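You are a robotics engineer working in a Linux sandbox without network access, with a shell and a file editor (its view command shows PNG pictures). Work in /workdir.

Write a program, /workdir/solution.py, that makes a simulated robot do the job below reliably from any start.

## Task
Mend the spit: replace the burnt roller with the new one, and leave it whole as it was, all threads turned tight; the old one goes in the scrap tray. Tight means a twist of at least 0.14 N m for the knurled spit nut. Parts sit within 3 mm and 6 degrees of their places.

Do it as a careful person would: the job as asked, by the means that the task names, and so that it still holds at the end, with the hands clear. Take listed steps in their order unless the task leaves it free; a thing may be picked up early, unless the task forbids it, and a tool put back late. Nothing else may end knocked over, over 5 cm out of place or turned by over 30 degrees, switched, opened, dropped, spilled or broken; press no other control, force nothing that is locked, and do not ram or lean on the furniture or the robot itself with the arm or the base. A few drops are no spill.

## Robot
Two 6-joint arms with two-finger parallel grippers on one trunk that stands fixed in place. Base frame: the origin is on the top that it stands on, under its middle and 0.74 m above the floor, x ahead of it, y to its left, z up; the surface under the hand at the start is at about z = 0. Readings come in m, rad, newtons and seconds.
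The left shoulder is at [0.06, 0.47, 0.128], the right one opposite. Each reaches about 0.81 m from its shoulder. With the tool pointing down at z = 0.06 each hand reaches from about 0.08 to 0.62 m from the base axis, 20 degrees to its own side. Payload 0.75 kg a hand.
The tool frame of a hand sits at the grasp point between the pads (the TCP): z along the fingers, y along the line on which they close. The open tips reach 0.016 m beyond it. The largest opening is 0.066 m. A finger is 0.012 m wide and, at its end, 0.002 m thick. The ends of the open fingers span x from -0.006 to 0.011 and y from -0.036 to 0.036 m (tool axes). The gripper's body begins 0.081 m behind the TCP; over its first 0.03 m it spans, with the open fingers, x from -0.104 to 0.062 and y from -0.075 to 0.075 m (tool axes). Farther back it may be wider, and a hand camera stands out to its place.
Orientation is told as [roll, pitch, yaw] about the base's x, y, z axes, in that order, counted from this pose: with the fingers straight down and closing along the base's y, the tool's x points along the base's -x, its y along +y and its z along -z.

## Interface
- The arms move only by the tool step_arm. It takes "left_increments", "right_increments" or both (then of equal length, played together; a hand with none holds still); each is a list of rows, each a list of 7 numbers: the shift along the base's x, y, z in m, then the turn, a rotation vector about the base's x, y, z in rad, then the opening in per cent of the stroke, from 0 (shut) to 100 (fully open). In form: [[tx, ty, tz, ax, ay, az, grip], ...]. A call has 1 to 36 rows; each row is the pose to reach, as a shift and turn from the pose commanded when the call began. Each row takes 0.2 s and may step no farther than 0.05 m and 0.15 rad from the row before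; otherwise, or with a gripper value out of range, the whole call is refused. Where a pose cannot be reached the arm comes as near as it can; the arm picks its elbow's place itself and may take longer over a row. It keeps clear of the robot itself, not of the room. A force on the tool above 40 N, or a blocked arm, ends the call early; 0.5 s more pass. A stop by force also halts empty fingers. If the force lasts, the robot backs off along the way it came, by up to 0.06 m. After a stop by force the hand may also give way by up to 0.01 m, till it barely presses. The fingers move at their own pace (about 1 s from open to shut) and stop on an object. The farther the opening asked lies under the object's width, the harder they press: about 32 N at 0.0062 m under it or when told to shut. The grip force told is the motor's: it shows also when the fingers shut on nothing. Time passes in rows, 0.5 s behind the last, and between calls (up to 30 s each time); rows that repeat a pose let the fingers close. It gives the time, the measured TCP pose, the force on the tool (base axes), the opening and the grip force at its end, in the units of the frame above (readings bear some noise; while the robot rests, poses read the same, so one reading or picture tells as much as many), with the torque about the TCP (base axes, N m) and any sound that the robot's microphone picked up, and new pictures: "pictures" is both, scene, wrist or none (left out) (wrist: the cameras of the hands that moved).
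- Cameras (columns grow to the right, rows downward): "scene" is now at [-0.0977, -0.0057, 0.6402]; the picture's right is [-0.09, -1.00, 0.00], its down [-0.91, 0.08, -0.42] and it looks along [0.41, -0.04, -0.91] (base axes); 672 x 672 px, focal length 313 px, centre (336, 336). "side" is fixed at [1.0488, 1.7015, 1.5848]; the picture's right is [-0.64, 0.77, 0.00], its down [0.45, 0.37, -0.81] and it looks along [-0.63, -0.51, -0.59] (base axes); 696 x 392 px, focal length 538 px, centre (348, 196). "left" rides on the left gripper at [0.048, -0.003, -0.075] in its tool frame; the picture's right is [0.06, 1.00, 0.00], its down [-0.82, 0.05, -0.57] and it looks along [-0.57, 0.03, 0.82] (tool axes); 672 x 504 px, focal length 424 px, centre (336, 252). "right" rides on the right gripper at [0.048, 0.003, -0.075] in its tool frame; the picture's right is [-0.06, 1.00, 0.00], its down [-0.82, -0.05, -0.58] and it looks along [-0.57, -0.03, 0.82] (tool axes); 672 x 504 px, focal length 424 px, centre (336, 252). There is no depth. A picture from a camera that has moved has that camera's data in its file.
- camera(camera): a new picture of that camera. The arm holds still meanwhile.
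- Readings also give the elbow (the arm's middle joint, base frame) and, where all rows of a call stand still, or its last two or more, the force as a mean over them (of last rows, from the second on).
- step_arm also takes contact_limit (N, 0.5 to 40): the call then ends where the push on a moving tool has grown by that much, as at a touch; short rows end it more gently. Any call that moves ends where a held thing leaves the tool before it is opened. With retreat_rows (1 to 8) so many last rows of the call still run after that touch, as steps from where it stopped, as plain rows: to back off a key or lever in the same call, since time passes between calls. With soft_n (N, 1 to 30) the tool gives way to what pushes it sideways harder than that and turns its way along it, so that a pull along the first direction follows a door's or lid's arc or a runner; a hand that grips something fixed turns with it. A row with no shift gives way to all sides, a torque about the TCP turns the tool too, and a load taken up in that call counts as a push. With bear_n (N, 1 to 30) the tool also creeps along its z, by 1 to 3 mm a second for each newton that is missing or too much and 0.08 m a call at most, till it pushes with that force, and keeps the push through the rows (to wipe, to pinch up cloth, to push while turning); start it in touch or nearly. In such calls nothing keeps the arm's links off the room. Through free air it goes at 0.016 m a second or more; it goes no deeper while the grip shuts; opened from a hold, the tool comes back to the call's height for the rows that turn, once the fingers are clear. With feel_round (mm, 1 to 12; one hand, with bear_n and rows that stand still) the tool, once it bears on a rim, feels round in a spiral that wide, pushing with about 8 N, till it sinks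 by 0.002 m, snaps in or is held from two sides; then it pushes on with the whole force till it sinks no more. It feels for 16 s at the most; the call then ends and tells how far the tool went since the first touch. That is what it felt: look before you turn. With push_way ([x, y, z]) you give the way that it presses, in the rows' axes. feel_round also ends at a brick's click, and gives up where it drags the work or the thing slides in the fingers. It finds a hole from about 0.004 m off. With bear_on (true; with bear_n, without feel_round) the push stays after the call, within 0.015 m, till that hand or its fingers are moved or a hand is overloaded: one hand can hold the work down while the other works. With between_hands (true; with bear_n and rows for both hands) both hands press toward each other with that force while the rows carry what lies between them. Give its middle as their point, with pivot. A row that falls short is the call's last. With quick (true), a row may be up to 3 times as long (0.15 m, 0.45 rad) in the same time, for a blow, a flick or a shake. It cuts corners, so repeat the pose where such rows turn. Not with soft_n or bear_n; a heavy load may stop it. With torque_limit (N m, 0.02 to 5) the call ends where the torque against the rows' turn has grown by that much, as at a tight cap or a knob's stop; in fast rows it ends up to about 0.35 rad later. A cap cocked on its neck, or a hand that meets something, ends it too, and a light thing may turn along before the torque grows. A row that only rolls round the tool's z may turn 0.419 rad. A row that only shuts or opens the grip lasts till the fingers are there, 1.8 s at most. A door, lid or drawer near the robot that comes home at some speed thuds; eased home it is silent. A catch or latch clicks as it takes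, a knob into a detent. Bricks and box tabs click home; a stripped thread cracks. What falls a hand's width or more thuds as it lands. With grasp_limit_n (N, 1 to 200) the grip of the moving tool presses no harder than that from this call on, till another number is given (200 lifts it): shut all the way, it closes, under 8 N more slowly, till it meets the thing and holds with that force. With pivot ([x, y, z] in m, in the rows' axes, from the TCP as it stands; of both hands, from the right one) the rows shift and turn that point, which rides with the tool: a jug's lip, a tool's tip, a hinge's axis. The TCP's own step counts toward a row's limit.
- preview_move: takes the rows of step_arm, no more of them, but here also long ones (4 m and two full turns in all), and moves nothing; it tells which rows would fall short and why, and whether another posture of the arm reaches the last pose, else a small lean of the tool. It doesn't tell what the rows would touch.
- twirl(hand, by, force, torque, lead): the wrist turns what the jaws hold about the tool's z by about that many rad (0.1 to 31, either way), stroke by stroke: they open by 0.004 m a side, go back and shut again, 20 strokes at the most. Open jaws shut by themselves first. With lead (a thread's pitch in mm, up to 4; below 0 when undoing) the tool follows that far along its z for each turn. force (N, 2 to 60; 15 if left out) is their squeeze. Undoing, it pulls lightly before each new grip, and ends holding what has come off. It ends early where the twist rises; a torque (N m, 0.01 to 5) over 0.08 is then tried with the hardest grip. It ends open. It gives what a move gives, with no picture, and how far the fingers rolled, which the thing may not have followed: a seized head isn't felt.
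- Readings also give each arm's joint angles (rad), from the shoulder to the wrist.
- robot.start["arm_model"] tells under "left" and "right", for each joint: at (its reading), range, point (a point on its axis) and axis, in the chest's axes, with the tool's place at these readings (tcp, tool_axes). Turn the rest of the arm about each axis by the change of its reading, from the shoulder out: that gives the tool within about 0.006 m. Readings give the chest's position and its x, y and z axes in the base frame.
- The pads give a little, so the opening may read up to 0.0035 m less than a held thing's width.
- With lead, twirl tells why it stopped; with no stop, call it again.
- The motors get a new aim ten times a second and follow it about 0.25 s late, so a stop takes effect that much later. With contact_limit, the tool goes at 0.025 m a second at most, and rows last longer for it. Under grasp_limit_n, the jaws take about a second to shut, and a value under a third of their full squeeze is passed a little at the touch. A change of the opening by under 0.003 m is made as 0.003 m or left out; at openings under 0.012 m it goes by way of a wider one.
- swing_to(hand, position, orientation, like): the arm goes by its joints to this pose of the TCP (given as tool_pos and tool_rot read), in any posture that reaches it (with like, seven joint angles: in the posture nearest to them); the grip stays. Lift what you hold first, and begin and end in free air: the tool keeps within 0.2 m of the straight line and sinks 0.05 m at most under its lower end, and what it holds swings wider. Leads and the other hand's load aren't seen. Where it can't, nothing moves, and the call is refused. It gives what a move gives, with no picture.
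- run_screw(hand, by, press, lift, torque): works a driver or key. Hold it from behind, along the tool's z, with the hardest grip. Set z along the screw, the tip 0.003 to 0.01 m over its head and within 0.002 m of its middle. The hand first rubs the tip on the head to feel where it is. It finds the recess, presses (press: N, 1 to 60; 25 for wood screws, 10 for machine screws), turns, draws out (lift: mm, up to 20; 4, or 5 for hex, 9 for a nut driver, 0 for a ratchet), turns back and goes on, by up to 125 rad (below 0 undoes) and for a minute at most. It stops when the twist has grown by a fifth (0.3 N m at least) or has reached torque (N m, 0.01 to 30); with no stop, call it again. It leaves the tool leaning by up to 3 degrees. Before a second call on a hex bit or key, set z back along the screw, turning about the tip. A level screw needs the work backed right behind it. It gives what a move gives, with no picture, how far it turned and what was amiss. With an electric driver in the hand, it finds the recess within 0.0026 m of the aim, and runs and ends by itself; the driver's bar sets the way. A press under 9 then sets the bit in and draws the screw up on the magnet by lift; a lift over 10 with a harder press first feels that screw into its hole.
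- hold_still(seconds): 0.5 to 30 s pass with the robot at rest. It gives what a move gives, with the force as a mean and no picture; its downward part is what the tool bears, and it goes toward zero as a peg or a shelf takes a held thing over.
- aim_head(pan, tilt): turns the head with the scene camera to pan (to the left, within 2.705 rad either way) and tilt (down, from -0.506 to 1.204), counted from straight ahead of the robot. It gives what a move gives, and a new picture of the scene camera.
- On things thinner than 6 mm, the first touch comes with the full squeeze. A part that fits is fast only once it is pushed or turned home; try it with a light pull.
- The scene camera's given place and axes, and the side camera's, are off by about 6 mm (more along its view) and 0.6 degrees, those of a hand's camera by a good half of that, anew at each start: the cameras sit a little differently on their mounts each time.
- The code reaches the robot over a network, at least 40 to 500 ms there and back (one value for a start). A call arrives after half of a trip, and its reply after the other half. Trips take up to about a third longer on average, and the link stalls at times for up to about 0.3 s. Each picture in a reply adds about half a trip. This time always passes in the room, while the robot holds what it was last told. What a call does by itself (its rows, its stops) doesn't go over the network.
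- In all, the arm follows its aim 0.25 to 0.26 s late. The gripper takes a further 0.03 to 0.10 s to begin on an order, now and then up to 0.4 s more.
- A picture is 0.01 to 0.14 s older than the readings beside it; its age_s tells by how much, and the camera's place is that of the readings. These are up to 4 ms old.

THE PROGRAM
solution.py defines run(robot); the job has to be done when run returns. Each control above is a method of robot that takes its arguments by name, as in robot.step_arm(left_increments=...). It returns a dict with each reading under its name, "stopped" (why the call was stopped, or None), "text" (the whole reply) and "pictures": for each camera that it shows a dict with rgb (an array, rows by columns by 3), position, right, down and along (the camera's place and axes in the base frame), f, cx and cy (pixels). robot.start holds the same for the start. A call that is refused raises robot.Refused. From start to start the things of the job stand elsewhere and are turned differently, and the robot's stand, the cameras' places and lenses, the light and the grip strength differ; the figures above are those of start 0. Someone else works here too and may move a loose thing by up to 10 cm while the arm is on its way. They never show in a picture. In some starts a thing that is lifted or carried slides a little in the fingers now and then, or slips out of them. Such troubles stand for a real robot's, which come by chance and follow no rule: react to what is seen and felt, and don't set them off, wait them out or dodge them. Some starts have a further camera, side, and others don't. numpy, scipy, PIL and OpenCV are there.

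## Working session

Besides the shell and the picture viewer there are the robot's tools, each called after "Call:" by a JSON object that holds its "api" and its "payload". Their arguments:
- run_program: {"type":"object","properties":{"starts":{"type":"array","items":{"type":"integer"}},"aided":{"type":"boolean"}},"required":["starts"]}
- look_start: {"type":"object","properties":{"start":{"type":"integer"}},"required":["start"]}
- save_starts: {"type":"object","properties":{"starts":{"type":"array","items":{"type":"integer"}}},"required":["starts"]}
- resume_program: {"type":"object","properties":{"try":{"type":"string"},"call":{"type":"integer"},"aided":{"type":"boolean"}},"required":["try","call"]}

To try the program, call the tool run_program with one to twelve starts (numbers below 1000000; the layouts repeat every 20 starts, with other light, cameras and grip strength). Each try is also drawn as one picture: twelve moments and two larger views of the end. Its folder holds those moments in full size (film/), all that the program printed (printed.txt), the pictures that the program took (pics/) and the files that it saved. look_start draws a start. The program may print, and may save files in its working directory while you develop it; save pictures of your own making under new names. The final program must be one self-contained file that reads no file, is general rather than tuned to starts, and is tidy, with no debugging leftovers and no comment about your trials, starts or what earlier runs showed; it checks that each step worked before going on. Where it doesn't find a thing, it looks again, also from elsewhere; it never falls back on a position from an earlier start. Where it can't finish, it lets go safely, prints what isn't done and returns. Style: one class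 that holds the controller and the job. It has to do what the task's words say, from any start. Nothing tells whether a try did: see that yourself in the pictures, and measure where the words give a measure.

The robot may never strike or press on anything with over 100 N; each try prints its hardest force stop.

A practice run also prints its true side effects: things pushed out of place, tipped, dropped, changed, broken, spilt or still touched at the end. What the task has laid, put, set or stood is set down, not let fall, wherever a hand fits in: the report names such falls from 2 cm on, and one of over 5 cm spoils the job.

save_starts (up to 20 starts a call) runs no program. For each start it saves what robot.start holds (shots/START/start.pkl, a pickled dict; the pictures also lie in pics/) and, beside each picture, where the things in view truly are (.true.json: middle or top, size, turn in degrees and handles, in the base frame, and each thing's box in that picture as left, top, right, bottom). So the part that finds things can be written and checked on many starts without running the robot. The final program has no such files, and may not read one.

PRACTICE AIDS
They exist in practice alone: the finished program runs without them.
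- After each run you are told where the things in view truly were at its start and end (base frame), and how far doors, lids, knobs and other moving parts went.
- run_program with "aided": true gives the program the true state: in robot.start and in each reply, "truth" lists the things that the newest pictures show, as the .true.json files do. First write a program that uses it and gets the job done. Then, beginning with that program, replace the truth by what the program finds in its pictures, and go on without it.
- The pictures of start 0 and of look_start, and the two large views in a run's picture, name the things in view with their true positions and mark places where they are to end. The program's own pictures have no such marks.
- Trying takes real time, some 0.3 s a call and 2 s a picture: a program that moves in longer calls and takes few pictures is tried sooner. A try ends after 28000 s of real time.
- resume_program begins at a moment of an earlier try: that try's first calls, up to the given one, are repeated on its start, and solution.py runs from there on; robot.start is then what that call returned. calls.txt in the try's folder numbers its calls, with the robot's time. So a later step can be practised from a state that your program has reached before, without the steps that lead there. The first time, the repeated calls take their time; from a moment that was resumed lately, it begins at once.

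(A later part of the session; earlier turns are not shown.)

Call:
{"api": "run_program", "payload": {"starts": [100,101,102,103,104,105,106,107,108,109,110,111], "aided": true}}

```text
start 100: the program ran to its end; ended at 39 s after 16 calls; force stops 0; side effects: none; picture: runs/018_start100/film.png
truly, at the start (base frame, m): spit stand middle [0.141, -0.096, 0.03], turned 69.0 degrees; spit spindle middle [0.141, -0.096, 0.121], turned 69.0 degrees; large roller middle [0.141, -0.096, 0.109], turned 69.0 degrees; new roller middle [0.124, 0.163, 0.026], turned 50.0 degrees; small roller middle [0.141, -0.096, 0.173], turned 69.0 degrees; end disc middle [0.141, -0.096, 0.193], turned 69.0 degrees; knurled spit nut middle [0.141, -0.096, 0.205], turned 69.0 degrees; spit end cap middle [0.141, -0.096, 0.225], turned 69.0 degrees; burnt roller middle [0.141, -0.096, 0.141], turned 69.0 degrees; cone spit scrap top [0.27, 0.128, 0.004], turned 51.0 degrees
truly, at the end (base frame, m): spit stand middle [0.141, -0.096, 0.03], turned 69.0 degrees; spit spindle middle [0.141, -0.096, 0.121], turned 69.0 degrees; large roller middle [0.141, -0.096, 0.109], turned 69.0 degrees; new roller middle [0.124, 0.163, 0.026], turned 50.0 degrees; small roller middle [0.141, -0.096, 0.173], turned 69.0 degrees; end disc middle [0.141, -0.096, 0.193], turned 69.0 degrees; knurled spit nut middle [0.141, -0.096, 0.205], turned 69.0 degrees; spit end cap middle [0.141, -0.096, 0.225], turned 69.0 degrees; burnt roller middle [0.141, -0.096, 0.141], turned 69.0 degrees; cone spit scrap top [0.27, 0.128, 0.004], turned 51.0 degrees
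4.2 left [-0.6  -0.12  1.33  0.3   2.1   1.1 ] True [  3.6  22.8 -32.2  -9.9  12.8   3.8] [ 3.7 -3.8  1.6]
6.1 left [-0.65 -0.05  1.18  0.    2.01  0.92] True [ -3.9  18.  -25.5  -6.9   9.   -8.7] [ 1.8 -4.5  1.2]
7.9 left [-0.66 -0.01  1.08 -0.31  1.82  0.79] True [  8.    8.5 -10.3  -7.8  -0.8   6. ] [ 3.3 -0.7  0.5]
10.9 left [-1.2   0.09  1.15 -0.37  1.66 -0.55] [ -6.3   1.4   0.9  13.4  -3.4 -10.4] [ 0.1 -0.8 -1.6]
13.3 left [-1.26 -0.37  1.75 -0.06  1.16  0.96] [-1.8  1.5 -3.9  1.5  7.6  1.8] [-0.6  0.4  0.2]
16.4 left [-1.3   0.15  0.86  0.19  1.82  1.27] [ 1.1 -0.8  0.7 -4.8 -3.   1.6] [-0.3 -0.5  0.2]
19.0 left [-0.9  -0.23  1.59 -0.44  1.28  1.92] [ 2.1  4.6 -4.2  2.1 12.8 -0.8] [ 0.2  1.  -1.4]
[ -0.047  -11.3826  12.7862   3.693   -6.7825  -1.2891]
24.5 right [ 0.6  -0.12  1.33 -0.3   2.1  -1.1 ] True [ -3.5   7.4 -15.3   8.3  12.6  -6. ] [-0.1  0.9  1.7]
26.3 right [ 0.65 -0.05  1.18  0.    2.01 -0.92] True [-3.3  7.7 -8.5 12.5  7.4  1.8] [ 0.   1.5 -0.1]
28.2 right [ 0.66 -0.01  1.07  0.31  1.82 -0.79] True [ 0.3  6.1  0.8 10.2 -5.9 -1.3] [ 0.6  3.1 -1.6]
31.1 right [ 1.23  0.09  0.96 -0.21  2.11 -1.34] [ -0.2   9.  -15.    6.7  19.7   4.9] [-1.7 -0.4  0.6]
33.8 right [ 1.19 -0.47  1.7  -0.07  1.52 -1.51] [-5.7  3.4 -9.   8.3 11.7 -6.1] [-0.3 -0.7  1.3]
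36.2 right [ 0.55 -0.47  1.74  0.49  1.61 -2.25] [  8.6  10.2 -17.6 -14.9  19.3  17.1] [-0.1 -0.8  1. ]
38.4 right [ 0.04 -0.15  1.22  0.68  2.1  -2.4 ] [  6.1   4.  -10.6  -9.    8.    9.7] [-0.3 -0.2  0.6]
[  1.6581 -16.6135  19.8402  -8.4952 -20.7793  -2.7236]

start 101: the program ran to its end; ended at 33 s after 15 calls; force stops 0; side effects: none; picture: runs/018_start101/film.png
truly, at the start (base frame, m): spit stand middle [0.14, 0.057, 0.03], turned 55.0 degrees; spit spindle middle [0.14, 0.057, 0.121], turned 55.0 degrees; large roller middle [0.14, 0.057, 0.109], turned 55.0 degrees; new roller middle [0.149, 0.272, 0.026], turned -9.0 degrees; small roller middle [0.14, 0.057, 0.173], turned 55.0 degrees; end disc middle [0.14, 0.057, 0.193], turned 55.0 degrees; knurled spit nut middle [0.14, 0.057, 0.205], turned 55.0 degrees; spit end cap middle [0.14, 0.057, 0.225], turned 55.0 degrees; burnt roller middle [0.14, 0.057, 0.141], turned 55.0 degrees; cone spit scrap top [0.308, 0.181, 0.004], turned 41.0 degrees; scrap tray middle [0.308, 0.181, 0.018], turned 41.0 degrees; roller board middle [0.166, 0.235, 0.01], turned 45.0 degrees
truly, at the end (base frame, m): spit stand middle [0.14, 0.057, 0.03], turned 55.0 degrees; spit spindle middle [0.14, 0.057, 0.121], turned 55.0 degrees; large roller middle [0.14, 0.057, 0.109], turned 55.0 degrees; new roller middle [0.149, 0.272, 0.026], turned -9.0 degrees; small roller middle [0.14, 0.057, 0.173], turned 55.0 degrees; end disc middle [0.14, 0.057, 0.193], turned 55.0 degrees; knurled spit nut middle [0.14, 0.057, 0.205], turned 55.0 degrees; spit end cap middle [0.14, 0.057, 0.225], turned 55.0 degrees; burnt roller middle [0.14, 0.057, 0.141], turned 55.0 degrees; cone spit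 scrap top [0.308, 0.181, 0.004], turned 41.0 degrees; scrap tray middle [0.308, 0.181, 0.018], turned 41.0 degrees; roller board middle [0.166, 0.235, 0.01], turned 45.0 degrees
2.1 left [-0.6  -0.12  1.33  0.3   2.1   1.1 ] True [  7.1  17.  -27.2 -12.7  18.4  -1.7] [ 1.5 -1.9  2. ]
3.5 left [-0.65 -0.05  1.18  0.    2.01  0.92] True [  5.5   9.9 -18.9 -10.5  13.2   4.2] [ 0.7 -0.7  2. ]
5.0 left [-0.66 -0.01  1.08 -0.31  1.82  0.79] True [  1.4   7.8 -17.3  -3.4   8.8  -2.2] [ 0.8 -0.6  2.2]
7.6 left [-1.22 -0.08  1.35 -0.26  1.84 -0.53] [-5.7 -7.4  3.9 12.3 -1.5 -0.1] [-0.2  1.7  0.7]
10.0 left [-1.27 -0.16  1.5   0.17  1.44  1.79] [ -0.7  11.8 -12.7  -9.4  18.5   4.3] [-1.8 -0.9 -1.4]
13.1 left [-0.1  -0.4   1.56 -0.63  1.84  2.34] [-0.1  7.9 -6.6  8.3 15.4 -1.7] [-0.1  1.8 -1.3]
15.8 left [-0.97  0.32  0.85 -0.31  1.77  2.7 ] [ -3.6  10.8 -33.2  10.2  18.4  -8.7] [ 0.8 -0.4  4. ]
[ -3.6219 -14.4642  18.9847   3.59   -17.2434  -1.4287]
21.0 right [ 0.6  -0.12  1.33 -0.3   2.1  -1.1 ] True [ -9.7  14.5 -23.    8.7  14.2 -11.9] [2.1 0.5 1.7]
22.4 right [ 0.65 -0.05  1.18  0.    2.01 -0.92] True [-3.3  7.7 -7.4  6.4  4.1 -0.7] [ 1.1  1.  -0.4]
23.9 right [ 0.66 -0.01  1.08  0.31  1.82 -0.79] True [ 4.3 -0.4  0.9  0.3 -5.8  3.8] [-0.5  1.8  0.2]
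26.7 right [1.26 0.18 1.06 0.33 1.8  0.61] [  7.    6.9 -14.2 -11.8  -2.3   7.2] [0.1 3.  0.8]
28.9 right [ 0.97 -0.48  1.81  0.54  1.56  0.22] [  5.7   1.8  -2.7 -10.6  -0.2  13.1] [ 0.5  0.1 -0.6]
31.2 right [ 1.32 -0.32  1.54 -0.17  1.45 -1.14] [ -6.2   9.5 -11.7  15.1  12.6 -15.2] [-0.6  0.9 -0.4]
33.3 right [ 1.22  0.23  0.92  0.02  1.62 -1.95] [-2.4 -1.7 -4.6 11.  13.1  1.2] [-1.9 -2.   1.5]
[  1.5734 -11.8377  15.357   -5.4215  -9.0323  -0.5173]

start 102: the program ran to its end; ended at 34 s after 16 calls; force stops 0; side effects: none; picture: runs/018_start102/film.png
truly, at the start (base frame, m): spit stand middle [0.187, -0.041, 0.03], turned -37.0 degrees; spit spindle middle [0.187, -0.041, 0.121], turned -37.0 degrees; large roller middle [0.187, -0.041, 0.109], turned -37.0 degrees; new roller middle [0.466, -0.172, 0.022], turned -79.0 degrees; small roller middle [0.187, -0.041, 0.173], turned -37.0 degrees; end disc middle [0.187, -0.041, 0.193], turned -37.0 degrees; knurled spit nut middle [0.187, -0.041, 0.205], turned -37.0 degrees; spit end cap middle [0.187, -0.041, 0.225], turned -37.0 degrees; burnt roller middle [0.187, -0.041, 0.141], turned -37.0 degrees; cone spit scrap top [0.312, -0.313, 0.004], turned -35.0 degrees; scrap tray middle [0.312, -0.313, 0.018], turned -35.0 degrees; roller board middle [0.382, -0.17, 0.01], turned -45.0 degrees; cone spit leaflet middle [0.322, 0.143, 0.133], turned -43.0 degrees
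truly, at the end (base frame, m): spit stand middle [0.187, -0.041, 0.03], turned -37.0 degrees; spit spindle middle [0.187, -0.041, 0.121], turned -37.0 degrees; large roller middle [0.187, -0.041, 0.109], turned -37.0 degrees; new roller middle [0.466, -0.172, 0.022], turned -79.0 degrees; small roller middle [0.187, -0.041, 0.173], turned -37.0 degrees; end disc middle [0.187, -0.041, 0.193], turned -37.0 degrees; knurled spit nut middle [0.187, -0.041, 0.205], turned -37.0 degrees; spit end cap middle [0.187, -0.041, 0.225], turned -37.0 degrees; burnt roller middle [0.187, -0.041, 0.141], turned -37.0 degrees; cone spit scrap top [0.312, -0.313, 0.004], turned -35.0 degrees; scrap tray middle [0.312, -0.313, 0.018], turned -35.0 degrees; roller board middle [0.382, -0.17, 0.01], turned -45.0 degrees; cone spit leaflet middle [0.322, 0.143, 0.133], turned -43.0 degrees
3.9 left [-0.6  -0.12  1.33  0.3   2.1   1.1 ] True [  2.7  10.8 -17.8 -12.8  12.3  -0. ] [ 0.3 -2.3  1.2]
5.4 left [-0.65 -0.05  1.18  0.    2.02  0.92] True [  0.5   7.3 -13.6 -10.9   7.7  -1. ] [-0.2 -2.1  1.4]
6.9 left [-0.66 -0.01  1.07 -0.31  1.83  0.79] True [-2.1  4.3 -8.2  1.5  3.4 -4.4] [ 0.3 -0.8  0.7]
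9.9 left [-1.31  0.12  1.12 -0.11  1.63 -1.01] [-7.   1.4  2.4 16.5  1.1 -1.2] [ 0.2  0.2 -1.8]
12.2 left [-1.19 -0.46  1.79  0.1   1.33  0.9 ] [ 15.4  -0.8   4.6 -10.2  -3.3  12.4] [ 2.4  1.3 -1.4]
14.6 left [-1.24  0.23  1.02  0.16  1.53  1.84] [-0.8 -2.  -3.1 -2.9  5.9 -1.1] [-1.3  0.8  1.6]
16.9 left [-0.65 -0.25  1.61 -0.54  1.39  2.14] [ 1.5  7.9  3.4 -1.5  1.2  2.3] [ 1.1 -0.6 -3.9]
[-3.7657 -8.2629  7.3593  6.168  -8.916  -5.1289]
21.4 right [ 0.6  -0.12  1.33 -0.3   2.1  -1.1 ] True [ -6.1  12.6 -17.9   8.8  14.8  -4.8] [0.9 0.9 1. ]
22.9 right [ 0.65 -0.05  1.18  0.    2.02 -0.92] True [ -5.3  12.3 -15.    9.8  11.1   2.8] [1.3 1.1 0.2]
24.5 right [ 0.66 -0.01  1.07  0.31  1.83 -0.79] True [ -3.1   5.6 -13.5   5.6  15.1   4.5] [-0.5 -0.8  1.6]
27.1 right [ 1.03 -0.44  1.48  0.32  1.8   0.61] [  5.5  -9.1   5.9  -7.  -10.8  -1.7] [-0.5 -0.5  0.6]
29.2 right [ 1.31 -0.2   1.49 -0.28  1.62 -1.04] [ -1.2  15.9 -11.5   1.7  11.6  -7.1] [ 0.5  2.  -2.1]
31.1 right [ 0.83 -0.48  1.74  0.16  1.41 -1.61] [-5.3  0.4 -1.2  1.9 11.1 -6. ] [-0.3 -2.  -0.6]
33.5 right [ 0.12 -0.36  1.53  0.61  1.72 -2.43] [  2.3  21.4 -19.8 -13.8  17.8  10.6] [ 3.6 -1.5 -1.8]
[  5.9233 -14.4242  15.8722  -9.7563 -19.1478   1.1588]

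start 103: the program ran to its end; ended at 31 s after 15 calls; force stops 0; side effects: none; picture: runs/018_start103/film.png
truly, at the start (base frame, m): spit stand middle [0.211, 0.019, 0.03], turned 63.0 degrees; spit spindle middle [0.211, 0.019, 0.121], turned 63.0 degrees; large roller middle [0.211, 0.019, 0.109], turned 63.0 degrees; new roller middle [0.158, 0.295, 0.026], turned 161.0 degrees; small roller middle [0.211, 0.019, 0.173], turned 63.0 degrees; end disc middle [0.211, 0.019, 0.193], turned 63.0 degrees; knurled spit nut middle [0.211, 0.019, 0.205], turned 63.0 degrees; spit end cap middle [0.211, 0.019, 0.225], turned 63.0 degrees; burnt roller middle [0.211, 0.019, 0.141], turned 63.0 degrees; cone spit scrap top [0.34, 0.194, 0.004], turned 43.0 degrees; scrap tray middle [0.34, 0.194, 0.018], turned 43.0 degrees; roller board middle [0.167, 0.266, 0.01], turned 35.0 degrees
truly, at the end (base frame, m): spit stand middle [0.211, 0.019, 0.03], turned 63.0 degrees; spit spindle middle [0.211, 0.019, 0.121], turned 63.0 degrees; large roller middle [0.211, 0.019, 0.109], turned 63.0 degrees; new roller middle [0.158, 0.295, 0.026], turned 161.0 degrees; small roller middle [0.211, 0.019, 0.173], turned 63.0 degrees; end disc middle [0.211, 0.019, 0.193], turned 63.0 degrees; knurled spit nut middle [0.211, 0.019, 0.205], turned 63.0 degrees; spit end cap middle [0.211, 0.019, 0.225], turned 63.0 degrees; burnt roller middle [0.211, 0.019, 0.141], turned 63.0 degrees; cone spit scrap top [0.34, 0.194, 0.004], turned 43.0 degrees; roller board middle [0.167, 0.266, 0.01], turned 35.0 degrees; scrap tray middle [0.34, 0.194, 0.018], turned 43.0 degrees
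2.3 left [-0.6  -0.12  1.33  0.3   2.1   1.1 ] True [ 14.3  22.8 -36.5 -11.   35.9  11.5] [1.  0.5 3.3]
3.7 left [-0.65 -0.05  1.18  0.    2.02  0.92] True [  6.9  19.8 -32.3 -15.5  25.8  -1.8] [ 1.  -1.5  2.5]
5.1 left [-0.66 -0.01  1.08 -0.31  1.82  0.79] True [  1.7  12.  -27.3 -12.1  24.9  -5.9] [-1.4 -0.4  3.3]
8.0 left [-1.29 -0.03  1.19 -0.24  1.78 -1.2 ] [ -6.  -13.2  14.2  13.5 -12.5  -5.4] [-0.2  1.7  0.3]
9.8 left [-1.32 -0.43  1.65  0.13  1.52  0.33] [  7.3  -3.2  -3.7 -17.    6.8  11.7] [-1.6  1.3  1.3]
12.2 left [-1.18  0.31  0.83  0.21  1.98  1.24] [ -3.3  17.9 -40.1   0.2  29.7  -1.1] [-1.6 -1.2  3.2]
14.7 left [-0.41 -0.28  1.64 -0.62  1.52  2.34] [ -8.4   9.3 -17.1  22.4  18.6 -13.2] [ 0.   1.1 -0.6]
[ -6.4004 -10.1448  15.292   10.046  -16.455   -2.0353]
19.1 right [ 0.6  -0.12  1.33 -0.3   2.1  -1.1 ] True [ -8.7  13.8 -23.3  15.6  11.7  -4. ] [1.8 1.9 1.6]
20.5 right [ 0.65 -0.05  1.18  0.    2.01 -0.92] True [ -0.9  10.2 -13.3  10.9   4.4   5.6] [0.9 2.8 0.4]
21.9 right [ 0.66 -0.01  1.08  0.31  1.82 -0.79] True [  1.6  10.8 -18.3   1.1   4.8   5.7] [1.5 2.1 1.5]
24.4 right [1.31 0.18 0.9  0.06 1.96 0.52] [ 11.1  -8.5   6.  -18.3  -9.8   1.3] [-1.1 -0.1  1.7]
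26.6 right [ 1.25 -0.34  1.66 -0.17  1.49 -0.63] [-4.1  5.3 -3.8  4.8  4.4 -6.9] [ 0.5  0.4 -0.8]
28.8 right [ 1.1   0.12  0.99 -0.13  1.69 -1.7 ] [ -2.6   9.7 -18.5   7.2  19.7   0.3] [-0.5 -0.2  0.5]
31.0 right [ 0.65 -0.31  1.71  0.41  1.27 -2.03] [-5.4  3.1  0.9  1.   8.8 -6.6] [ 0.3 -1.6 -2.1]
[  3.5139 -13.8416  12.9059  -8.4762 -11.4317   1.5771]

start 104: the program ran to its end; ended at 39 s after 16 calls; force stops 0; side effects: none; picture: runs/018_start104/film.png
truly, at the start (base frame, m): spit stand middle [0.202, -0.003, 0.03], turned 0.0 degrees; spit spindle middle [0.202, -0.003, 0.121], turned 0.0 degrees; large roller middle [0.202, -0.003, 0.109], turned 0.0 degrees; new roller middle [0.224, 0.246, 0.026], turned 26.0 degrees; small roller middle [0.202, -0.003, 0.173], turned 0.0 degrees; end disc middle [0.202, -0.003, 0.193], turned 0.0 degrees; knurled spit nut middle [0.202, -0.003, 0.205], turned 0.0 degrees; spit end cap middle [0.202, -0.003, 0.225], turned 0.0 degrees; burnt roller middle [0.202, -0.003, 0.141], turned 0.0 degrees; cone spit scrap top [0.318, 0.177, 0.004], turned 45.0 degrees; scrap tray middle [0.318, 0.177, 0.018], turned 45.0 degrees; roller board middle [0.176, 0.24, 0.01], turned 69.0 degrees
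truly, at the end (base frame, m): spit stand middle [0.202, -0.003, 0.03], turned 0.0 degrees; spit spindle middle [0.202, -0.003, 0.121], turned 0.0 degrees; large roller middle [0.202, -0.003, 0.109], turned 0.0 degrees; new roller middle [0.224, 0.246, 0.026], turned 26.0 degrees; small roller middle [0.202, -0.003, 0.173], turned 0.0 degrees; end disc middle [0.202, -0.003, 0.193], turned 0.0 degrees; knurled spit nut middle [0.202, -0.003, 0.205], turned 0.0 degrees; spit end cap middle [0.202, -0.003, 0.225], turned 0.0 degrees; burnt roller middle [0.202, -0.003, 0.141], turned 0.0 degrees; cone spit scrap top [0.318, 0.177, 0.004], turned 45.0 degrees; roller board middle [0.176, 0.24, 0.01], turned 69.0 degrees
5.5 left [-0.6  -0.12  1.33  0.3   2.1   1.1 ] True [ 17.8  19.5 -37.   -7.5  37.3  17.6] [0.8 2.4 4.5]
7.2 left [-0.65 -0.05  1.18  0.    2.01  0.92] True [ 11.2  22.5 -48.5 -17.8  40.4   1.2] [ 0.6 -0.   6. ]
8.9 left [-0.66 -0.01  1.07 -0.31  1.82  0.79] True [ 11.   18.2 -27.8 -21.5  32.2  -2.9] [0.1 0.7 1.4]
11.9 left [-1.32  0.09  0.93 -0.06  1.97 -0.61] [-10.4  -4.8 -12.7   2.9  -4.   -6.2] [-3.3 -0.8  5.6]
14.3 left [-1.3  -0.5   1.67  0.1   1.57  0.33] [  5.9   9.6 -23.6 -10.2  19.    8.7] [-0.4 -0.3  4.1]
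16.6 left [-1.16  0.1   1.2   0.13  1.47  1.9 ] [ -8.8   2.3 -29.5  10.1  41.7   2.3] [-3.4  3.1  6.9]
19.1 left [-0.5  -0.28  1.64 -0.59  1.47  2.26] [ -2.9   7.2 -19.   15.5  24.4 -16.6] [-0.5  1.9  1.2]
[ -8.4614 -14.5547  21.       8.6091 -21.2369  -4.5659]
23.9 right [ 0.6  -0.12  1.33 -0.3   2.1  -1.1 ] True [-12.8  23.3 -50.1  12.5  43.6 -10.6] [0.3 0.1 6.6]
25.6 right [ 0.65 -0.05  1.18  0.    2.02 -0.92] True [ -8.7  17.3 -43.1  21.8  40.   -0.9] [-1.5  0.3  6.2]
27.3 right [ 0.66 -0.01  1.07  0.31  1.82 -0.79] True [-10.3  14.9 -38.9  21.1  35.5   3.2] [-0.9 -1.3  5.7]
30.5 right [1.21 0.   1.25 0.24 1.64 1.15] [ 14.7  -8.   18.7 -18.8 -17.9  11.5] [-2.2  0.4 -3. ]
32.9 right [ 1.26 -0.41  1.72 -0.17  1.51 -0.62] [ -2.4  -5.4 -19.9  19.5  19.4 -11.4] [-3.8 -1.4  6.7]
35.6 right [ 1.32  0.1   0.91 -0.22  2.05 -0.67] [  2.3   9.5 -37.5   6.7  23.8  -5. ] [-2.6 -0.2  5.9]
38.5 right [ 0.6  -0.38  1.76  0.43  1.3  -2.08] [  2.2   4.  -23.2 -15.5  36.5  15.8] [-2.  -2.9  3.3]
[  9.2667 -16.8508  21.      -9.3552 -21.       4.4542]

start 105: the program ran to its end; ended at 40 s after 15 calls; force stops 0; side effects: none; picture: runs/018_start105/film.png
truly, at the start (base frame, m): spit stand middle [0.195, -0.008, 0.03], turned -3.0 degrees; spit spindle middle [0.195, -0.008, 0.121], turned -3.0 degrees; large roller middle [0.195, -0.008, 0.109], turned -3.0 degrees; new roller middle [0.15, 0.299, 0.026], turned -46.0 degrees; small roller middle [0.195, -0.008, 0.173], turned -3.0 degrees; end disc middle [0.195, -0.008, 0.193], turned -3.0 degrees; knurled spit nut middle [0.195, -0.008, 0.205], turned -3.0 degrees; spit end cap middle [0.195, -0.008, 0.225], turned -3.0 degrees; burnt roller middle [0.195, -0.008, 0.141], turned -3.0 degrees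; cone spit scrap top [0.331, 0.234, 0.004], turned 45.0 degrees; scrap tray middle [0.331, 0.234, 0.018], turned 45.0 degrees; roller board middle [0.176, 0.261, 0.01], turned 44.0 degrees
truly, at the end (base frame, m): spit stand middle [0.195, -0.008, 0.03], turned -3.0 degrees; spit spindle middle [0.195, -0.008, 0.121], turned -3.0 degrees; large roller middle [0.195, -0.008, 0.109], turned -3.0 degrees; new roller middle [0.15, 0.299, 0.026], turned -46.0 degrees; small roller middle [0.195, -0.008, 0.173], turned -3.0 degrees; end disc middle [0.195, -0.008, 0.193], turned -3.0 degrees; knurled spit nut middle [0.195, -0.008, 0.205], turned -3.0 degrees; spit end cap middle [0.195, -0.008, 0.225], turned -3.0 degrees; burnt roller middle [0.195, -0.008, 0.141], turned -3.0 degrees; cone spit scrap top [0.331, 0.234, 0.004], turned 45.0 degrees; scrap tray middle [0.331, 0.234, 0.018], turned 45.0 degrees; roller board middle [0.176, 0.261, 0.01], turned 44.0 degrees
2.5 left [-0.6  -0.12  1.33  0.3   2.1   1.1 ] True [ 15.   17.6 -33.4 -12.9  37.3   9.8] [-0.5  1.3  3.9]
4.6 left [-0.65 -0.05  1.18  0.    2.01  0.92] True [ 13.9  17.7 -40.6 -22.2  34.3   4.1] [0.3 0.3 5.4]
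6.6 left [-0.66 -0.01  1.08 -0.31  1.82  0.79] True [  4.5  10.8 -25.7 -12.8  15.4  -3.4] [ 0.3 -0.8  3.8]
10.1 left [-1.23 -0.4   1.68 -0.23  1.47 -0.73] [-12.5 -12.5  -0.8  15.4  -5.1 -13.3] [-1.4  1.6  3.8]
12.9 left [-1.15  0.24  0.95 -0.27  1.94 -0.49] [ -0.2 -17.7  11.3  -4.4  -8.4  -4.8] [-2.1  2.2  4.3]
16.1 left [-1.19  0.11  1.19  0.14  1.47  1.88] [ -2.6  25.3 -36.7  -1.4  45.8   8.4] [-1.2 -0.5 -1.5]
19.0 left [-0.53 -0.29  1.65 -0.58  1.46  2.24] [ -0.7  17.3 -26.1  11.6  33.4  -8.2] [0.6 1.2 0.3]
[ -7.3844  -9.2374  14.2818   9.0333 -13.0404  -2.0639]
24.5 right [ 0.6  -0.12  1.33 -0.3   2.1  -1.1 ] True [ -3.9  12.6 -18.5   8.7   6.3   0.9] [2.2 2.2 0.9]
26.5 right [ 0.65 -0.05  1.18  0.    2.02 -0.92] True [ -3.   13.5 -21.2   6.5  12.2  -4.3] [1.6 1.5 1.5]
28.7 right [ 0.66 -0.01  1.08  0.31  1.82 -0.79] True [ -0.6  13.1 -17.6   3.2  -0.1   5.1] [3.  2.8 0.8]
31.8 right [1.3  0.1  1.07 0.09 1.93 0.46] [  8.6  -5.1  15.  -14.6 -10.5   3.9] [-0.6 -0.1 -2.5]
34.4 right [ 1.28 -0.44  1.74 -0.18  1.51 -0.6 ] [ -8.8  -2.1  -7.5   7.2  10.7 -14. ] [ 0.5 -2.1  2.3]
37.1 right [ 1.11  0.    1.14 -0.13  1.66 -1.7 ] [-1.7  8.2 -7.8 11.4 10.   2.8] [-1.1  1.3 -1.6]
39.8 right [ 0.59 -0.4   1.78  0.43  1.31 -2.08] [-2.8 -2.9  3.9 -0.9  9.2 -2.1] [-1.5 -2.  -1.4]
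[  4.2356  -9.8532  10.9711  -8.6171 -12.3494   1.2837]

start 106: the program ran to its end; ended at 41 s after 15 calls; force stops 0; side effects: none; picture: runs/018_start106/film.png
truly, at the start (base frame, m): spit stand middle [0.134, 0.11, 0.03], turned 34.0 degrees; spit spindle middle [0.134, 0.11, 0.121], turned 34.0 degrees; large roller middle [0.134, 0.11, 0.109], turned 34.0 degrees; new roller middle [0.182, 0.305, 0.026], turned 161.0 degrees; small roller middle [0.134, 0.11, 0.173], turned 34.0 degrees; burnt roller middle [0.134, 0.11, 0.141], turned 34.0 degrees; cone spit scrap top [0.352, 0.227, 0.004], turned 45.0 degrees; roller board middle [0.195, 0.273, 0.01], turned 38.0 degrees; scrap tray middle [0.352, 0.227, 0.018], turned 45.0 degrees
truly, at the end (base frame, m): spit stand middle [0.134, 0.11, 0.03], turned 34.0 degrees; spit spindle middle [0.134, 0.11, 0.121], turned 34.0 degrees; large roller middle [0.134, 0.11, 0.109], turned 34.0 degrees; new roller middle [0.182, 0.305, 0.026], turned 161.0 degrees; small roller middle [0.134, 0.11, 0.173], turned 34.0 degrees; end disc middle [0.134, 0.11, 0.193], turned 34.0 degrees; knurled spit nut middle [0.134, 0.11, 0.205], turned 34.0 degrees; spit end cap middle [0.134, 0.11, 0.225], turned 34.0 degrees; burnt roller middle [0.134, 0.11, 0.141], turned 34.0 degrees; cone spit scrap top [0.352, 0.227, 0.004], turned 45.0 degrees; roller board middle [0.195, 0.273, 0.01], turned 38.0 degrees; scrap tray middle [0.352, 0.227, 0.018], turned 45.0 degrees
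2.3 left [-0.6  -0.12  1.33  0.3   2.1   1.1 ] True [  9.6  12.1 -17.2 -14.    9.9  -0.2] [ 1.6 -1.1  0.6]
4.3 left [-0.65 -0.05  1.18  0.    2.02  0.92] True [  2.6  15.6 -26.7  -8.9  10.1   4. ] [ 2.3 -2.7  2.3]
6.3 left [-0.66 -0.01  1.07 -0.31  1.83  0.79] True [  6.4  13.7 -15.1  -5.7  -3.2   7. ] [ 4.7 -2.1  0.1]
9.6 left [-1.17 -0.24  1.52 -0.26  1.84 -0.48] [ -9.3 -15.9  13.6  12.4  -0.6  -8. ] [-2.1  4.3 -0.2]
12.7 left [-0.31 -0.44  1.69 -0.45  2.11  0.8 ] [ 2.2  2.5 -3.5 -1.   3.7 -7.1] [0.4 0.3 0.6]
16.1 left [-1.24 -0.34  1.67  0.16  1.45  1.82] [ 3.8 13.3 -7.7 -8.5 12.9  9.9] [-0.1 -1.  -2.6]
20.1 left [ 0.15 -0.42  1.58 -0.67  1.99  2.53] [ -5.5   7.1 -11.    7.8  14.  -12.2] [-0.8  0.7  0.5]
[ -4.065  -12.3723   8.2374   6.5559 -10.4527  -1.9382]
25.6 right [ 0.6  -0.12  1.33 -0.3   2.1  -1.1 ] True [-2.7  3.8 -3.5  7.2  7.2 -1. ] [-0.6  0.4 -0.3]
27.7 right [ 0.65 -0.05  1.18  0.    2.01 -0.92] True [  0.1  12.  -13.5   8.2   4.7   7.5] [ 1.3  2.9 -0.1]
29.8 right [ 0.66 -0.01  1.08  0.31  1.82 -0.79] True [ 0.3  5.  -8.2  1.2  1.   3.2] [0.9 1.1 0.7]
32.8 right [ 1.03 -0.28  1.67  0.56  1.45  0.26] [  2.   -6.9  -2.2 -15.6   3.7   6.4] [ 0.8 -2.5  1.2]
35.6 right [ 1.31  0.21  1.    0.05  1.72 -0.53] [-1.2 -6.8 13.1  1.6 -9.8 -4.6] [ 0.1 -0.6 -0.8]
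38.5 right [ 1.2  -0.44  1.74  0.05  1.18 -1.32] [ -5.9  15.3  -9.7  14.7  11.4 -14.4] [ 0.1  2.5 -2.4]
40.8 right [ 0.81 -0.3   1.47  0.33  1.42 -1.87] [-10.2  20.5 -16.4   9.6  20.2 -11.2] [ 3.2  1.1 -2.4]
[ 6.0938 -8.7845 11.7794 -9.7475 -9.3558  2.9827]

start 107: the program ran to its end; ended at 41 s after 15 calls; force stops 0; side effects: none; picture: runs/018_start107/film.png
truly, at the start (base frame, m): spit stand middle [0.253, 0.089, 0.03], turned 5.0 degrees; spit spindle middle [0.253, 0.089, 0.121], turned 5.0 degrees; large roller middle [0.253, 0.089, 0.109], turned 5.0 degrees; new roller middle [0.263, 0.371, 0.024], turned -127.0 degrees; small roller middle [0.253, 0.089, 0.173], turned 5.0 degrees; end disc middle [0.253, 0.089, 0.193], turned 5.0 degrees; knurled spit nut middle [0.253, 0.089, 0.205], turned 5.0 degrees; spit end cap middle [0.253, 0.089, 0.225], turned 5.0 degrees; burnt roller middle [0.253, 0.089, 0.141], turned 5.0 degrees; cone spit scrap top [0.381, 0.257, 0.004], turned 28.0 degrees; roller board middle [0.225, 0.327, 0.01], turned 42.0 degrees; scrap tray middle [0.381, 0.257, 0.018], turned 28.0 degrees
truly, at the end (base frame, m): spit stand middle [0.253, 0.089, 0.03], turned 5.0 degrees; spit spindle middle [0.253, 0.089, 0.121], turned 5.0 degrees; large roller middle [0.253, 0.089, 0.109], turned 5.0 degrees; new roller middle [0.263, 0.371, 0.024], turned -127.0 degrees; small roller middle [0.253, 0.089, 0.173], turned 5.0 degrees; end disc middle [0.253, 0.089, 0.193], turned 5.0 degrees; knurled spit nut middle [0.253, 0.089, 0.205], turned 5.0 degrees; spit end cap middle [0.253, 0.089, 0.225], turned 5.0 degrees; burnt roller middle [0.253, 0.089, 0.141], turned 5.0 degrees; cone spit scrap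 top [0.381, 0.257, 0.004], turned 28.0 degrees; roller board middle [0.225, 0.327, 0.01], turned 42.0 degrees; scrap tray middle [0.381, 0.257, 0.018], turned 28.0 degrees
2.2 left [-0.6  -0.12  1.33  0.3   2.1   1.1 ] True [ 10.   20.2 -28.  -12.5  23.9   1.4] [ 1.5 -1.1  1.5]
4.2 left [-0.65 -0.05  1.18  0.    2.01  0.92] True [  2.7  13.9 -19.5 -11.1  15.6   3.1] [ 0.5 -1.8  0.9]
6.2 left [-0.66 -0.01  1.08 -0.31  1.82  0.79] True [ -2.2  14.3 -20.7  -8.8  11.2  -6. ] [ 0.2 -3.   1. ]
10.0 left [-1.26  0.1   1.13  0.04  1.76 -1.91] [-11.1  -6.8   8.3  23.4  -6.4   1.8] [-0.1  0.8  0.6]
13.0 left [-1.16  0.11  1.03  0.2   2.11  0.51] [  6.5   3.7 -13.4  -5.1   0.9   2.3] [ 1.8 -0.8  1.9]
15.8 left [-1.19 -0.5   1.72  0.28  1.58  0.84] [ 5.1  2.  -7.1 -6.6  8.7 13.5] [-0.3  0.8  1. ]
19.5 left [ 0.03 -0.04  1.22 -0.65  1.91  2.45] [ -2.6  14.7 -23.8  13.4  26.7 -15.6] [-0.1  2.3 -0.2]
[ -6.3253 -10.4107  15.0472   8.3634 -15.1093  -4.43  ]
24.6 right [ 0.6  -0.12  1.33 -0.3   2.1  -1.1 ] True [ -7.3  11.1 -19.   14.9   8.4  -3.6] [1.5 1.9 1.2]
26.6 right [ 0.65 -0.06  1.18  0.    2.01 -0.92] True [ -1.7   9.  -12.    8.9   1.9   1.9] [1.4 2.4 0.4]
28.6 right [ 0.66 -0.02  1.08  0.31  1.82 -0.79] True [-0.1  5.8 -6.9  2.9 -0.5  6.3] [1.1 1.5 0.2]
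32.0 right [1.32 0.17 0.87 0.15 1.77 1.19] [ 11.6   8.1 -16.7 -24.3   4.8   6.3] [0.1 1.7 1. ]
35.0 right [ 1.29 -0.34  1.72  0.13  1.18  0.88] [ 11.    0.6   4.4 -17.7   0.2  16.4] [-0.9 -0.3 -2.4]
37.9 right [ 1.21  0.27  0.95 -0.21  1.6  -1.23] [ -9.6  -1.6  -3.9   9.5   3.  -13.9] [ 2.3 -1.7  1.5]
40.7 right [ 0.74 -0.28  1.61  0.34  1.24 -1.79] [-6.   9.9 -6.5  1.  14.1 -7.3] [ 1.7 -0.8 -2.5]
[  1.6346 -14.6483  15.0239  -7.8289  -9.7182  -1.3054]

start 108: the program ran to its end; ended at 37 s after 16 calls; force stops 0; side effects: none; picture: runs/018_start108/film.png
truly, at the start (base frame, m): spit stand middle [0.308, -0.064, 0.03], turned -15.0 degrees; spit spindle middle [0.308, -0.064, 0.121], turned -15.0 degrees; large roller middle [0.308, -0.064, 0.109], turned -15.0 degrees; new roller middle [0.434, -0.265, 0.026], turned -94.0 degrees; small roller middle [0.308, -0.064, 0.173], turned -15.0 degrees; end disc middle [0.308, -0.064, 0.193], turned -15.0 degrees; knurled spit nut middle [0.308, -0.064, 0.205], turned -15.0 degrees; spit end cap middle [0.308, -0.064, 0.225], turned -15.0 degrees; burnt roller middle [0.308, -0.064, 0.141], turned -15.0 degrees; cone spit scrap top [0.256, -0.294, 0.004], turned -96.0 degrees; scrap tray middle [0.256, -0.294, 0.018], turned -96.0 degrees; green t-shirt middle [0.291, 0.633, 0.032], its own corners (two of the hem, then the upper outer ends) [[0.296, 0.554, 0.001], [0.287, 0.626, 0.001], [0.389, 0.682, 0.001], [0.214, 0.578, 0.001]], the middle of its top edge [0.313, 0.717, 0.005], 20% lying open; roller board middle [0.389, -0.276, 0.01], turned -90.0 degrees
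truly, at the end (base frame, m): spit stand middle [0.308, -0.064, 0.03], turned -15.0 degrees; spit spindle middle [0.308, -0.064, 0.121], turned -15.0 degrees; large roller middle [0.308, -0.064, 0.109], turned -15.0 degrees; new roller middle [0.434, -0.265, 0.026], turned -94.0 degrees; small roller middle [0.308, -0.064, 0.173], turned -15.0 degrees; end disc middle [0.308, -0.064, 0.193], turned -15.0 degrees; knurled spit nut middle [0.308, -0.064, 0.205], turned -15.0 degrees; spit end cap middle [0.308, -0.064, 0.225], turned -15.0 degrees; burnt roller middle [0.308, -0.064, 0.141], turned -15.0 degrees; cone spit scrap top [0.256, -0.294, 0.004], turned -96.0 degrees; roller board middle [0.389, -0.276, 0.01], turned -90.0 degrees; green t-shirt middle [0.291, 0.633, 0.032], its own corners (two of the hem, then the upper outer ends) [[0.296, 0.554, 0.001], [0.287, 0.626, 0.001], [0.389, 0.682, 0.001], [0.214, 0.578, 0.001]], the middle of its top edge [0.313, 0.717, 0.005], 20% lying open; scrap tray middle [0.256, -0.294, 0.018], turned -96.0 degrees
4.0 left [-0.6  -0.12  1.33  0.3   2.1   1.1 ] True [ 11.   13.4 -23.  -12.6  13.3   4.7] [ 1.9 -0.7  1.8]
5.6 left [-0.65 -0.05  1.18  0.    2.01  0.92] True [ 4.4  4.3 -8.  -7.8  4.6  3.2] [ 0.5 -0.4  0.8]
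7.1 left [-0.66 -0.01  1.08 -0.31  1.82  0.79] True [ 1.1  5.4 -4.5 -5.8  1.9 -3.7] [ 0.5 -1.2 -0.4]
9.9 left [-1.23 -0.35  1.66 -0.03  1.26 -0.83] [-20.7   4.   -2.7  32.3   2.3 -19.5] [-0.9 -1.  -0.7]
11.9 left [-0.71 -0.42  1.62 -0.53  1.57 -0.37] [ -8.9 -11.5   6.4  15.6  -7.6 -14.5] [-1.4  1.6  0.1]
14.4 left [-1.3   0.1   0.96  0.33  1.78  0.71] [ 1.2  8.5 -7.1 -4.8  4.4  5.7] [-0.  -1.7 -1.7]
17.0 left [-0.98 -0.32  1.73 -0.05  1.08  1.25] [  7.4   0.1   1.9 -12.2   7.2  15.4] [-0.2  1.4 -1.6]
[-1.2459 -4.9908  9.1285  2.9289 -4.4921 -3.316 ]
21.7 right [ 0.6  -0.12  1.33 -0.3   2.1  -1.1 ] True [ -7.8  16.6 -26.1   9.7  19.3  -5.1] [1.5 1.1 2. ]
23.3 right [ 0.65 -0.05  1.18  0.    2.01 -0.92] True [ -6.6   9.1 -22.1   8.3  16.2  -3.1] [ 0.7 -0.2  3.1]
24.8 right [ 0.66 -0.01  1.08  0.31  1.82 -0.79] True [ -4.2   8.9 -22.8   9.3   8.4   6.2] [1.2 1.  3.8]
28.8 right [ 1.31  0.22  0.84 -0.07  1.72  2.32] [ 19.2   9.9 -28.2 -35.9   6.5   6.6] [-1.1  2.6  4.9]
31.3 right [ 1.31 -0.42  1.63 -0.15  1.56  0.72] [  9.3 -15.1  12.  -16.2 -11.9   3.8] [ 0.1 -2.   1.4]
33.7 right [ 1.24  0.16  0.88 -0.42  2.07 -0.78] [ -4.6   3.  -22.6   8.6  12.8  -3.9] [-0.5 -0.9  4. ]
36.8 right [ 0.1  -0.32  1.64  0.61  1.53 -2.35] [-4.6  3.6 -6.1 -9.9 16.2  4.8] [-0.7 -3.  -1. ]
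[  3.5362 -14.0524  19.6334  -5.5476 -19.1985  -2.6823]

start 109: the program ran to its end; ended at 34 s after 16 calls; force stops 0; side effects: none; picture: runs/018_start109/film.png
truly, at the start (base frame, m): spit stand middle [0.188, -0.017, 0.03], turned 35.0 degrees; spit spindle middle [0.188, -0.017, 0.121], turned 35.0 degrees; large roller middle [0.188, -0.017, 0.109], turned 35.0 degrees; new roller middle [0.124, 0.252, 0.026], turned 167.0 degrees; small roller middle [0.188, -0.017, 0.173], turned 35.0 degrees; end disc middle [0.188, -0.017, 0.193], turned 35.0 degrees; knurled spit nut middle [0.188, -0.017, 0.205], turned 35.0 degrees; spit end cap middle [0.188, -0.017, 0.225], turned 35.0 degrees; burnt roller middle [0.188, -0.017, 0.141], turned 35.0 degrees; cone spit scrap top [0.274, 0.158, 0.004], turned 42.0 degrees; scrap tray middle [0.274, 0.158, 0.018], turned 42.0 degrees; roller board middle [0.13, 0.285, 0.01], turned 67.0 degrees
truly, at the end (base frame, m): spit stand middle [0.188, -0.017, 0.03], turned 35.0 degrees; spit spindle middle [0.188, -0.017, 0.121], turned 35.0 degrees; large roller middle [0.188, -0.017, 0.109], turned 35.0 degrees; new roller middle [0.124, 0.252, 0.026], turned 167.0 degrees; small roller middle [0.188, -0.017, 0.173], turned 35.0 degrees; end disc middle [0.188, -0.017, 0.193], turned 35.0 degrees; knurled spit nut middle [0.188, -0.017, 0.205], turned 35.0 degrees; spit end cap middle [0.188, -0.017, 0.225], turned 35.0 degrees; burnt roller middle [0.188, -0.017, 0.141], turned 35.0 degrees; cone spit scrap top [0.274, 0.158, 0.004], turned 42.0 degrees; roller board middle [0.13, 0.285, 0.01], turned 67.0 degrees
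5.0 left [-0.6  -0.12  1.33  0.3   2.1   1.1 ] True [ 21.4  28.8 -52.2 -16.7  42.6  15.8] [2.3 0.6 5.4]
6.4 left [-0.65 -0.05  1.18  0.    2.02  0.92] True [  8.2  19.6 -39.5 -13.3  32.3   2.5] [ 0.8 -0.3  4.5]
7.8 left [-0.66 -0.01  1.07 -0.31  1.83  0.79] True [  8.2  20.4 -51.3 -17.7  41.   -8.2] [-0.3  0.8  7. ]
10.2 left [-1.17  0.25  0.92 -0.27  1.95 -0.51] [ -2.6 -17.4   1.2   0.5  -4.3  -5.2] [-2.1  2.2  6.8]
12.4 left [-1.26 -0.47  1.63 -0.15  1.62 -0.39] [-2.8 -3.3 -8.8  0.1  7.3  3.5] [-1.2  1.4  3.4]
14.7 left [-1.21  0.14  1.15  0.15  1.49  1.86] [ -4.8  17.5 -39.4   2.8  46.7   5.7] [-2.   0.8  2.8]
16.9 left [-0.57 -0.29  1.65 -0.57  1.44  2.2 ] [ -3.7  11.8 -22.4  16.2  32.  -13.5] [-0.6  1.8  0.4]
[ -7.9158 -10.2791  20.1482   9.2955 -18.4121  -2.8983]
21.4 right [ 0.6  -0.12  1.33 -0.3   2.1  -1.1 ] True [-10.8  20.6 -46.9   6.4  39.3  -9.9] [ 0.6 -0.4  6.7]
22.8 right [ 0.65 -0.05  1.18  0.    2.02 -0.92] True [ -8.6  26.  -54.2  15.3  38.   -1.7] [1.7 1.3 6.4]
24.3 right [ 0.66 -0.01  1.07  0.31  1.83 -0.79] True [ -9.8  19.2 -36.2  20.6  31.8   7.9] [ 0.4 -0.1  3.5]
27.2 right [ 1.23 -0.06  1.33  0.23  1.62  1.17] [ 17.3 -12.1   3.5 -19.2 -14.7  10.2] [-2.8  0.4  3.3]
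29.0 right [ 1.32  0.33  0.8  -0.07  2.08 -0.18] [  3.1  -1.2 -18.6  10.6  12.    2. ] [-3.4 -0.4  5.3]
31.6 right [ 1.3  -0.47  1.76 -0.19  1.52 -0.58] [-13.7   4.7 -18.8  15.4  17.6 -28.7] [ 0.4 -1.   3.7]
33.9 right [ 0.58 -0.44  1.81  0.43  1.32 -2.09] [  7.7  16.9 -17.9 -19.8  28.8  17.8] [-0.  -0.8 -2.3]
[  9.6295 -11.7471  19.7715 -12.736  -21.       0.6243]

start 110: the program ran to its end; ended at 37 s after 16 calls; force stops 0; side effects: none; picture: runs/018_start110/film.png
truly, at the start (base frame, m): spit stand middle [0.117, -0.088, 0.03], turned 54.0 degrees; spit spindle middle [0.117, -0.088, 0.121], turned 54.0 degrees; large roller middle [0.117, -0.088, 0.109], turned 54.0 degrees; new roller middle [0.117, 0.216, 0.023], turned 81.0 degrees; small roller middle [0.117, -0.088, 0.173], turned 54.0 degrees; end disc middle [0.117, -0.088, 0.193], turned 54.0 degrees; knurled spit nut middle [0.117, -0.088, 0.205], turned 54.0 degrees; spit end cap middle [0.117, -0.088, 0.225], turned 54.0 degrees; burnt roller middle [0.117, -0.088, 0.141], turned 54.0 degrees; cone spit scrap top [0.256, 0.113, 0.004], turned 46.0 degrees
truly, at the end (base frame, m): spit stand middle [0.117, -0.088, 0.03], turned 54.0 degrees; spit spindle middle [0.117, -0.088, 0.121], turned 54.0 degrees; large roller middle [0.117, -0.088, 0.109], turned 54.0 degrees; new roller middle [0.117, 0.216, 0.023], turned 81.0 degrees; small roller middle [0.117, -0.088, 0.173], turned 54.0 degrees; end disc middle [0.117, -0.088, 0.193], turned 54.0 degrees; knurled spit nut middle [0.117, -0.088, 0.205], turned 54.0 degrees; spit end cap middle [0.117, -0.088, 0.225], turned 54.0 degrees; burnt roller middle [0.117, -0.088, 0.141], turned 54.0 degrees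; cone spit scrap top [0.256, 0.113, 0.004], turned 46.0 degrees
3.8 left [-0.6  -0.12  1.33  0.3   2.1   1.1 ] True [  5.2  13.4 -24.2 -13.6  18.6   3.7] [ 0.3 -1.9  2.2]
5.3 left [-0.65 -0.05  1.18  0.    2.02  0.92] True [ 1.7  3.5 -8.8 -9.3  1.5 -1.2] [ 0.2 -1.6  1.3]
6.8 left [-0.66 -0.01  1.07 -0.31  1.82  0.79] True [-0.9  1.2 -0.7  2.2 -2.7 -1.8] [ 0.7 -0.5 -0.2]
9.5 left [-1.25  0.03  1.22 -0.36  1.62 -0.59] [ -7.7   2.1   4.6  15.3 -10.   -4.9] [ 0.3 -1.8 -2.9]
11.8 left [-1.25 -0.11  1.44 -0.01  1.33  1.39] [ 6.1  8.1 -4.5 -6.5 13.1  6.1] [ 1.1  0.6 -2.8]
13.9 left [-1.18  0.33  0.8  -0.08  1.73  1.6 ] [  2.8   8.9 -23.3 -10.4  21.7  -1.7] [-1.   0.6  2.3]
15.8 left [-0.83  0.41  0.83 -0.56  1.6   2.44] [ -1.4   7.4 -16.    7.3  18.3  -6.1] [-0.2  1.1 -0.2]
[  0.4408 -11.2108  13.0453   4.2088  -8.3267  -0.9769]
21.1 right [ 0.6  -0.12  1.33 -0.3   2.1  -1.1 ] True [ -5.1  10.1 -20.4  10.4  14.6  -0.5] [0.4 1.2 2.2]
22.7 right [ 0.65 -0.05  1.18  0.    2.01 -0.92] True [ -8.7  11.2 -16.7  11.1  10.6  -8.1] [1.8 0.4 1. ]
24.2 right [ 0.66 -0.01  1.08  0.31  1.82 -0.79] True [ -1.3   8.3 -16.9   4.8   7.8   2.4] [0.8 1.  2. ]
28.1 right [1.31 0.35 0.81 0.23 1.85 2.82] [ 11.4  10.3 -32.4 -21.1  23.8   9.6] [-1.1 -0.3  3.5]
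31.6 right [ 1.3   0.1   0.93 -0.21  2.13 -1.28] [-2.8  0.3 -6.5  5.4  5.4 -1.2] [-0.2 -0.7  1.4]
33.9 right [ 1.31 -0.47  1.69 -0.11  1.53 -1.39] [-3.9 -0.5 -2.4 11.9  7.4 -8.2] [-1.6 -0.9  0.2]
37.2 right [ 0.07 -0.22  1.28  0.68  2.09 -2.37] [  4.2  10.2 -12.2  -5.9   6.8  15.6] [ 1.7 -0.1 -0.1]
[  3.6712 -19.9332  24.1243  -8.4967 -23.615   -0.7198]

start 111: the program ran to its end; ended at 41 s after 16 calls; force stops 0; side effects: none; picture: runs/018_start111/film.png
truly, at the start (base frame, m): spit stand middle [0.193, -0.013, 0.03], turned 26.0 degrees; spit spindle middle [0.193, -0.013, 0.121], turned 26.0 degrees; large roller middle [0.193, -0.013, 0.109], turned 26.0 degrees; new roller middle [0.218, 0.323, 0.026], turned 137.0 degrees; small roller middle [0.193, -0.013, 0.173], turned 26.0 degrees; end disc middle [0.193, -0.013, 0.193], turned 26.0 degrees; knurled spit nut middle [0.193, -0.013, 0.205], turned 26.0 degrees; spit end cap middle [0.193, -0.013, 0.225], turned 26.0 degrees; burnt roller middle [0.193, -0.013, 0.141], turned 26.0 degrees; cone spit scrap top [0.336, 0.19, 0.004], turned 55.0 degrees; scrap tray middle [0.336, 0.19, 0.018], turned 55.0 degrees; roller board middle [0.196, 0.294, 0.01], turned 35.0 degrees
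truly, at the end (base frame, m): spit stand middle [0.193, -0.013, 0.03], turned 26.0 degrees; spit spindle middle [0.193, -0.013, 0.121], turned 26.0 degrees; large roller middle [0.193, -0.013, 0.109], turned 26.0 degrees; new roller middle [0.218, 0.323, 0.026], turned 137.0 degrees; small roller middle [0.193, -0.013, 0.173], turned 26.0 degrees; end disc middle [0.193, -0.013, 0.193], turned 26.0 degrees; knurled spit nut middle [0.193, -0.013, 0.205], turned 26.0 degrees; spit end cap middle [0.193, -0.013, 0.225], turned 26.0 degrees; burnt roller middle [0.193, -0.013, 0.141], turned 26.0 degrees; cone spit scrap top [0.336, 0.19, 0.004], turned 55.0 degrees; roller board middle [0.196, 0.294, 0.01], turned 35.0 degrees; scrap tray middle [0.336, 0.19, 0.018], turned 55.0 degrees
5.7 left [-0.6  -0.12  1.33  0.3   2.1   1.1 ] True [ 17.1   7.4 -23.6 -10.   33.2  15.3] [-1.9  3.6  4.3]
7.7 left [-0.65 -0.05  1.18  0.    2.01  0.92] True [  9.6  13.2 -26.7 -14.5  27.6   3.4] [-0.2  0.7  3.1]
9.6 left [-0.66 -0.01  1.08 -0.31  1.82  0.79] True [  4.2  27.1 -50.  -14.4  39.3 -11.4] [ 0.7 -1.1  4.1]
12.5 left [-0.92 -0.39  1.65 -0.48  1.68 -0.35] [ 6.1 -5.9 -2.7 -5.9  3.3  1.4] [-0.3  1.4  2.8]
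15.0 left [-1.3  -0.42  1.56  0.14  1.62  0.59] [  9.5   5.5 -23.  -15.7  22.5  20.4] [-0.9  1.4  4.4]
17.6 left [-1.25  0.23  0.96  0.14  1.76  1.39] [-11.5   1.8 -24.9   3.8  31.3  -2.9] [-5.4  1.9  5.9]
20.3 left [-0.56 -0.28  1.64 -0.58  1.45  2.22] [ -7.9   6.3 -19.5  22.   27.5 -14.8] [-1.6  1.9  0.8]
[-11.0558  -9.7621  18.4286  14.7185 -19.1278  -4.1505]
25.5 right [ 0.6  -0.12  1.33 -0.3   2.1  -1.1 ] True [-12.9  18.6 -45.   10.6  39.9 -13.5] [-0.1 -0.7  6.6]
27.4 right [ 0.65 -0.05  1.18  0.    2.01 -0.92] True [ -4.1  18.3 -45.9  16.7  38.8   3.3] [-1.3  1.1  6.6]
29.4 right [ 0.66 -0.01  1.08  0.31  1.82 -0.79] True [ -5.7  22.2 -49.7  20.2  33.4   8.2] [0.1 1.4 6.4]
32.4 right [1.3  0.08 1.09 0.09 1.93 0.46] [  4.  -18.3  11.2  -0.6  -6.6  -1.1] [-2.3 -3.1  3.6]
34.9 right [ 1.28 -0.45  1.75 -0.18  1.52 -0.6 ] [-14.4  -3.5 -22.3  14.4  26.  -24.4] [ 0.  -3.9  6.6]
37.5 right [ 1.11 -0.02  1.16 -0.13  1.65 -1.69] [ 12.   21.4 -48.   -5.6  47.7  -1.6] [-3.7  1.   4.7]
40.2 right [ 0.58 -0.42  1.79  0.43  1.32 -2.08] [ -1.    5.5 -24.1 -21.2  36.    7.5] [-0.3 -4.2  2.8]
[  9.3888 -14.6884  21.     -11.8149 -22.1983   4.8311]
```

```bash
cd /workdir; ls runs | tail -12
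```

```text
018_start100
018_start101
018_start102
018_start103
018_start104
018_start105
018_start106
018_start107
018_start108
018_start109
018_start110
018_start111
```

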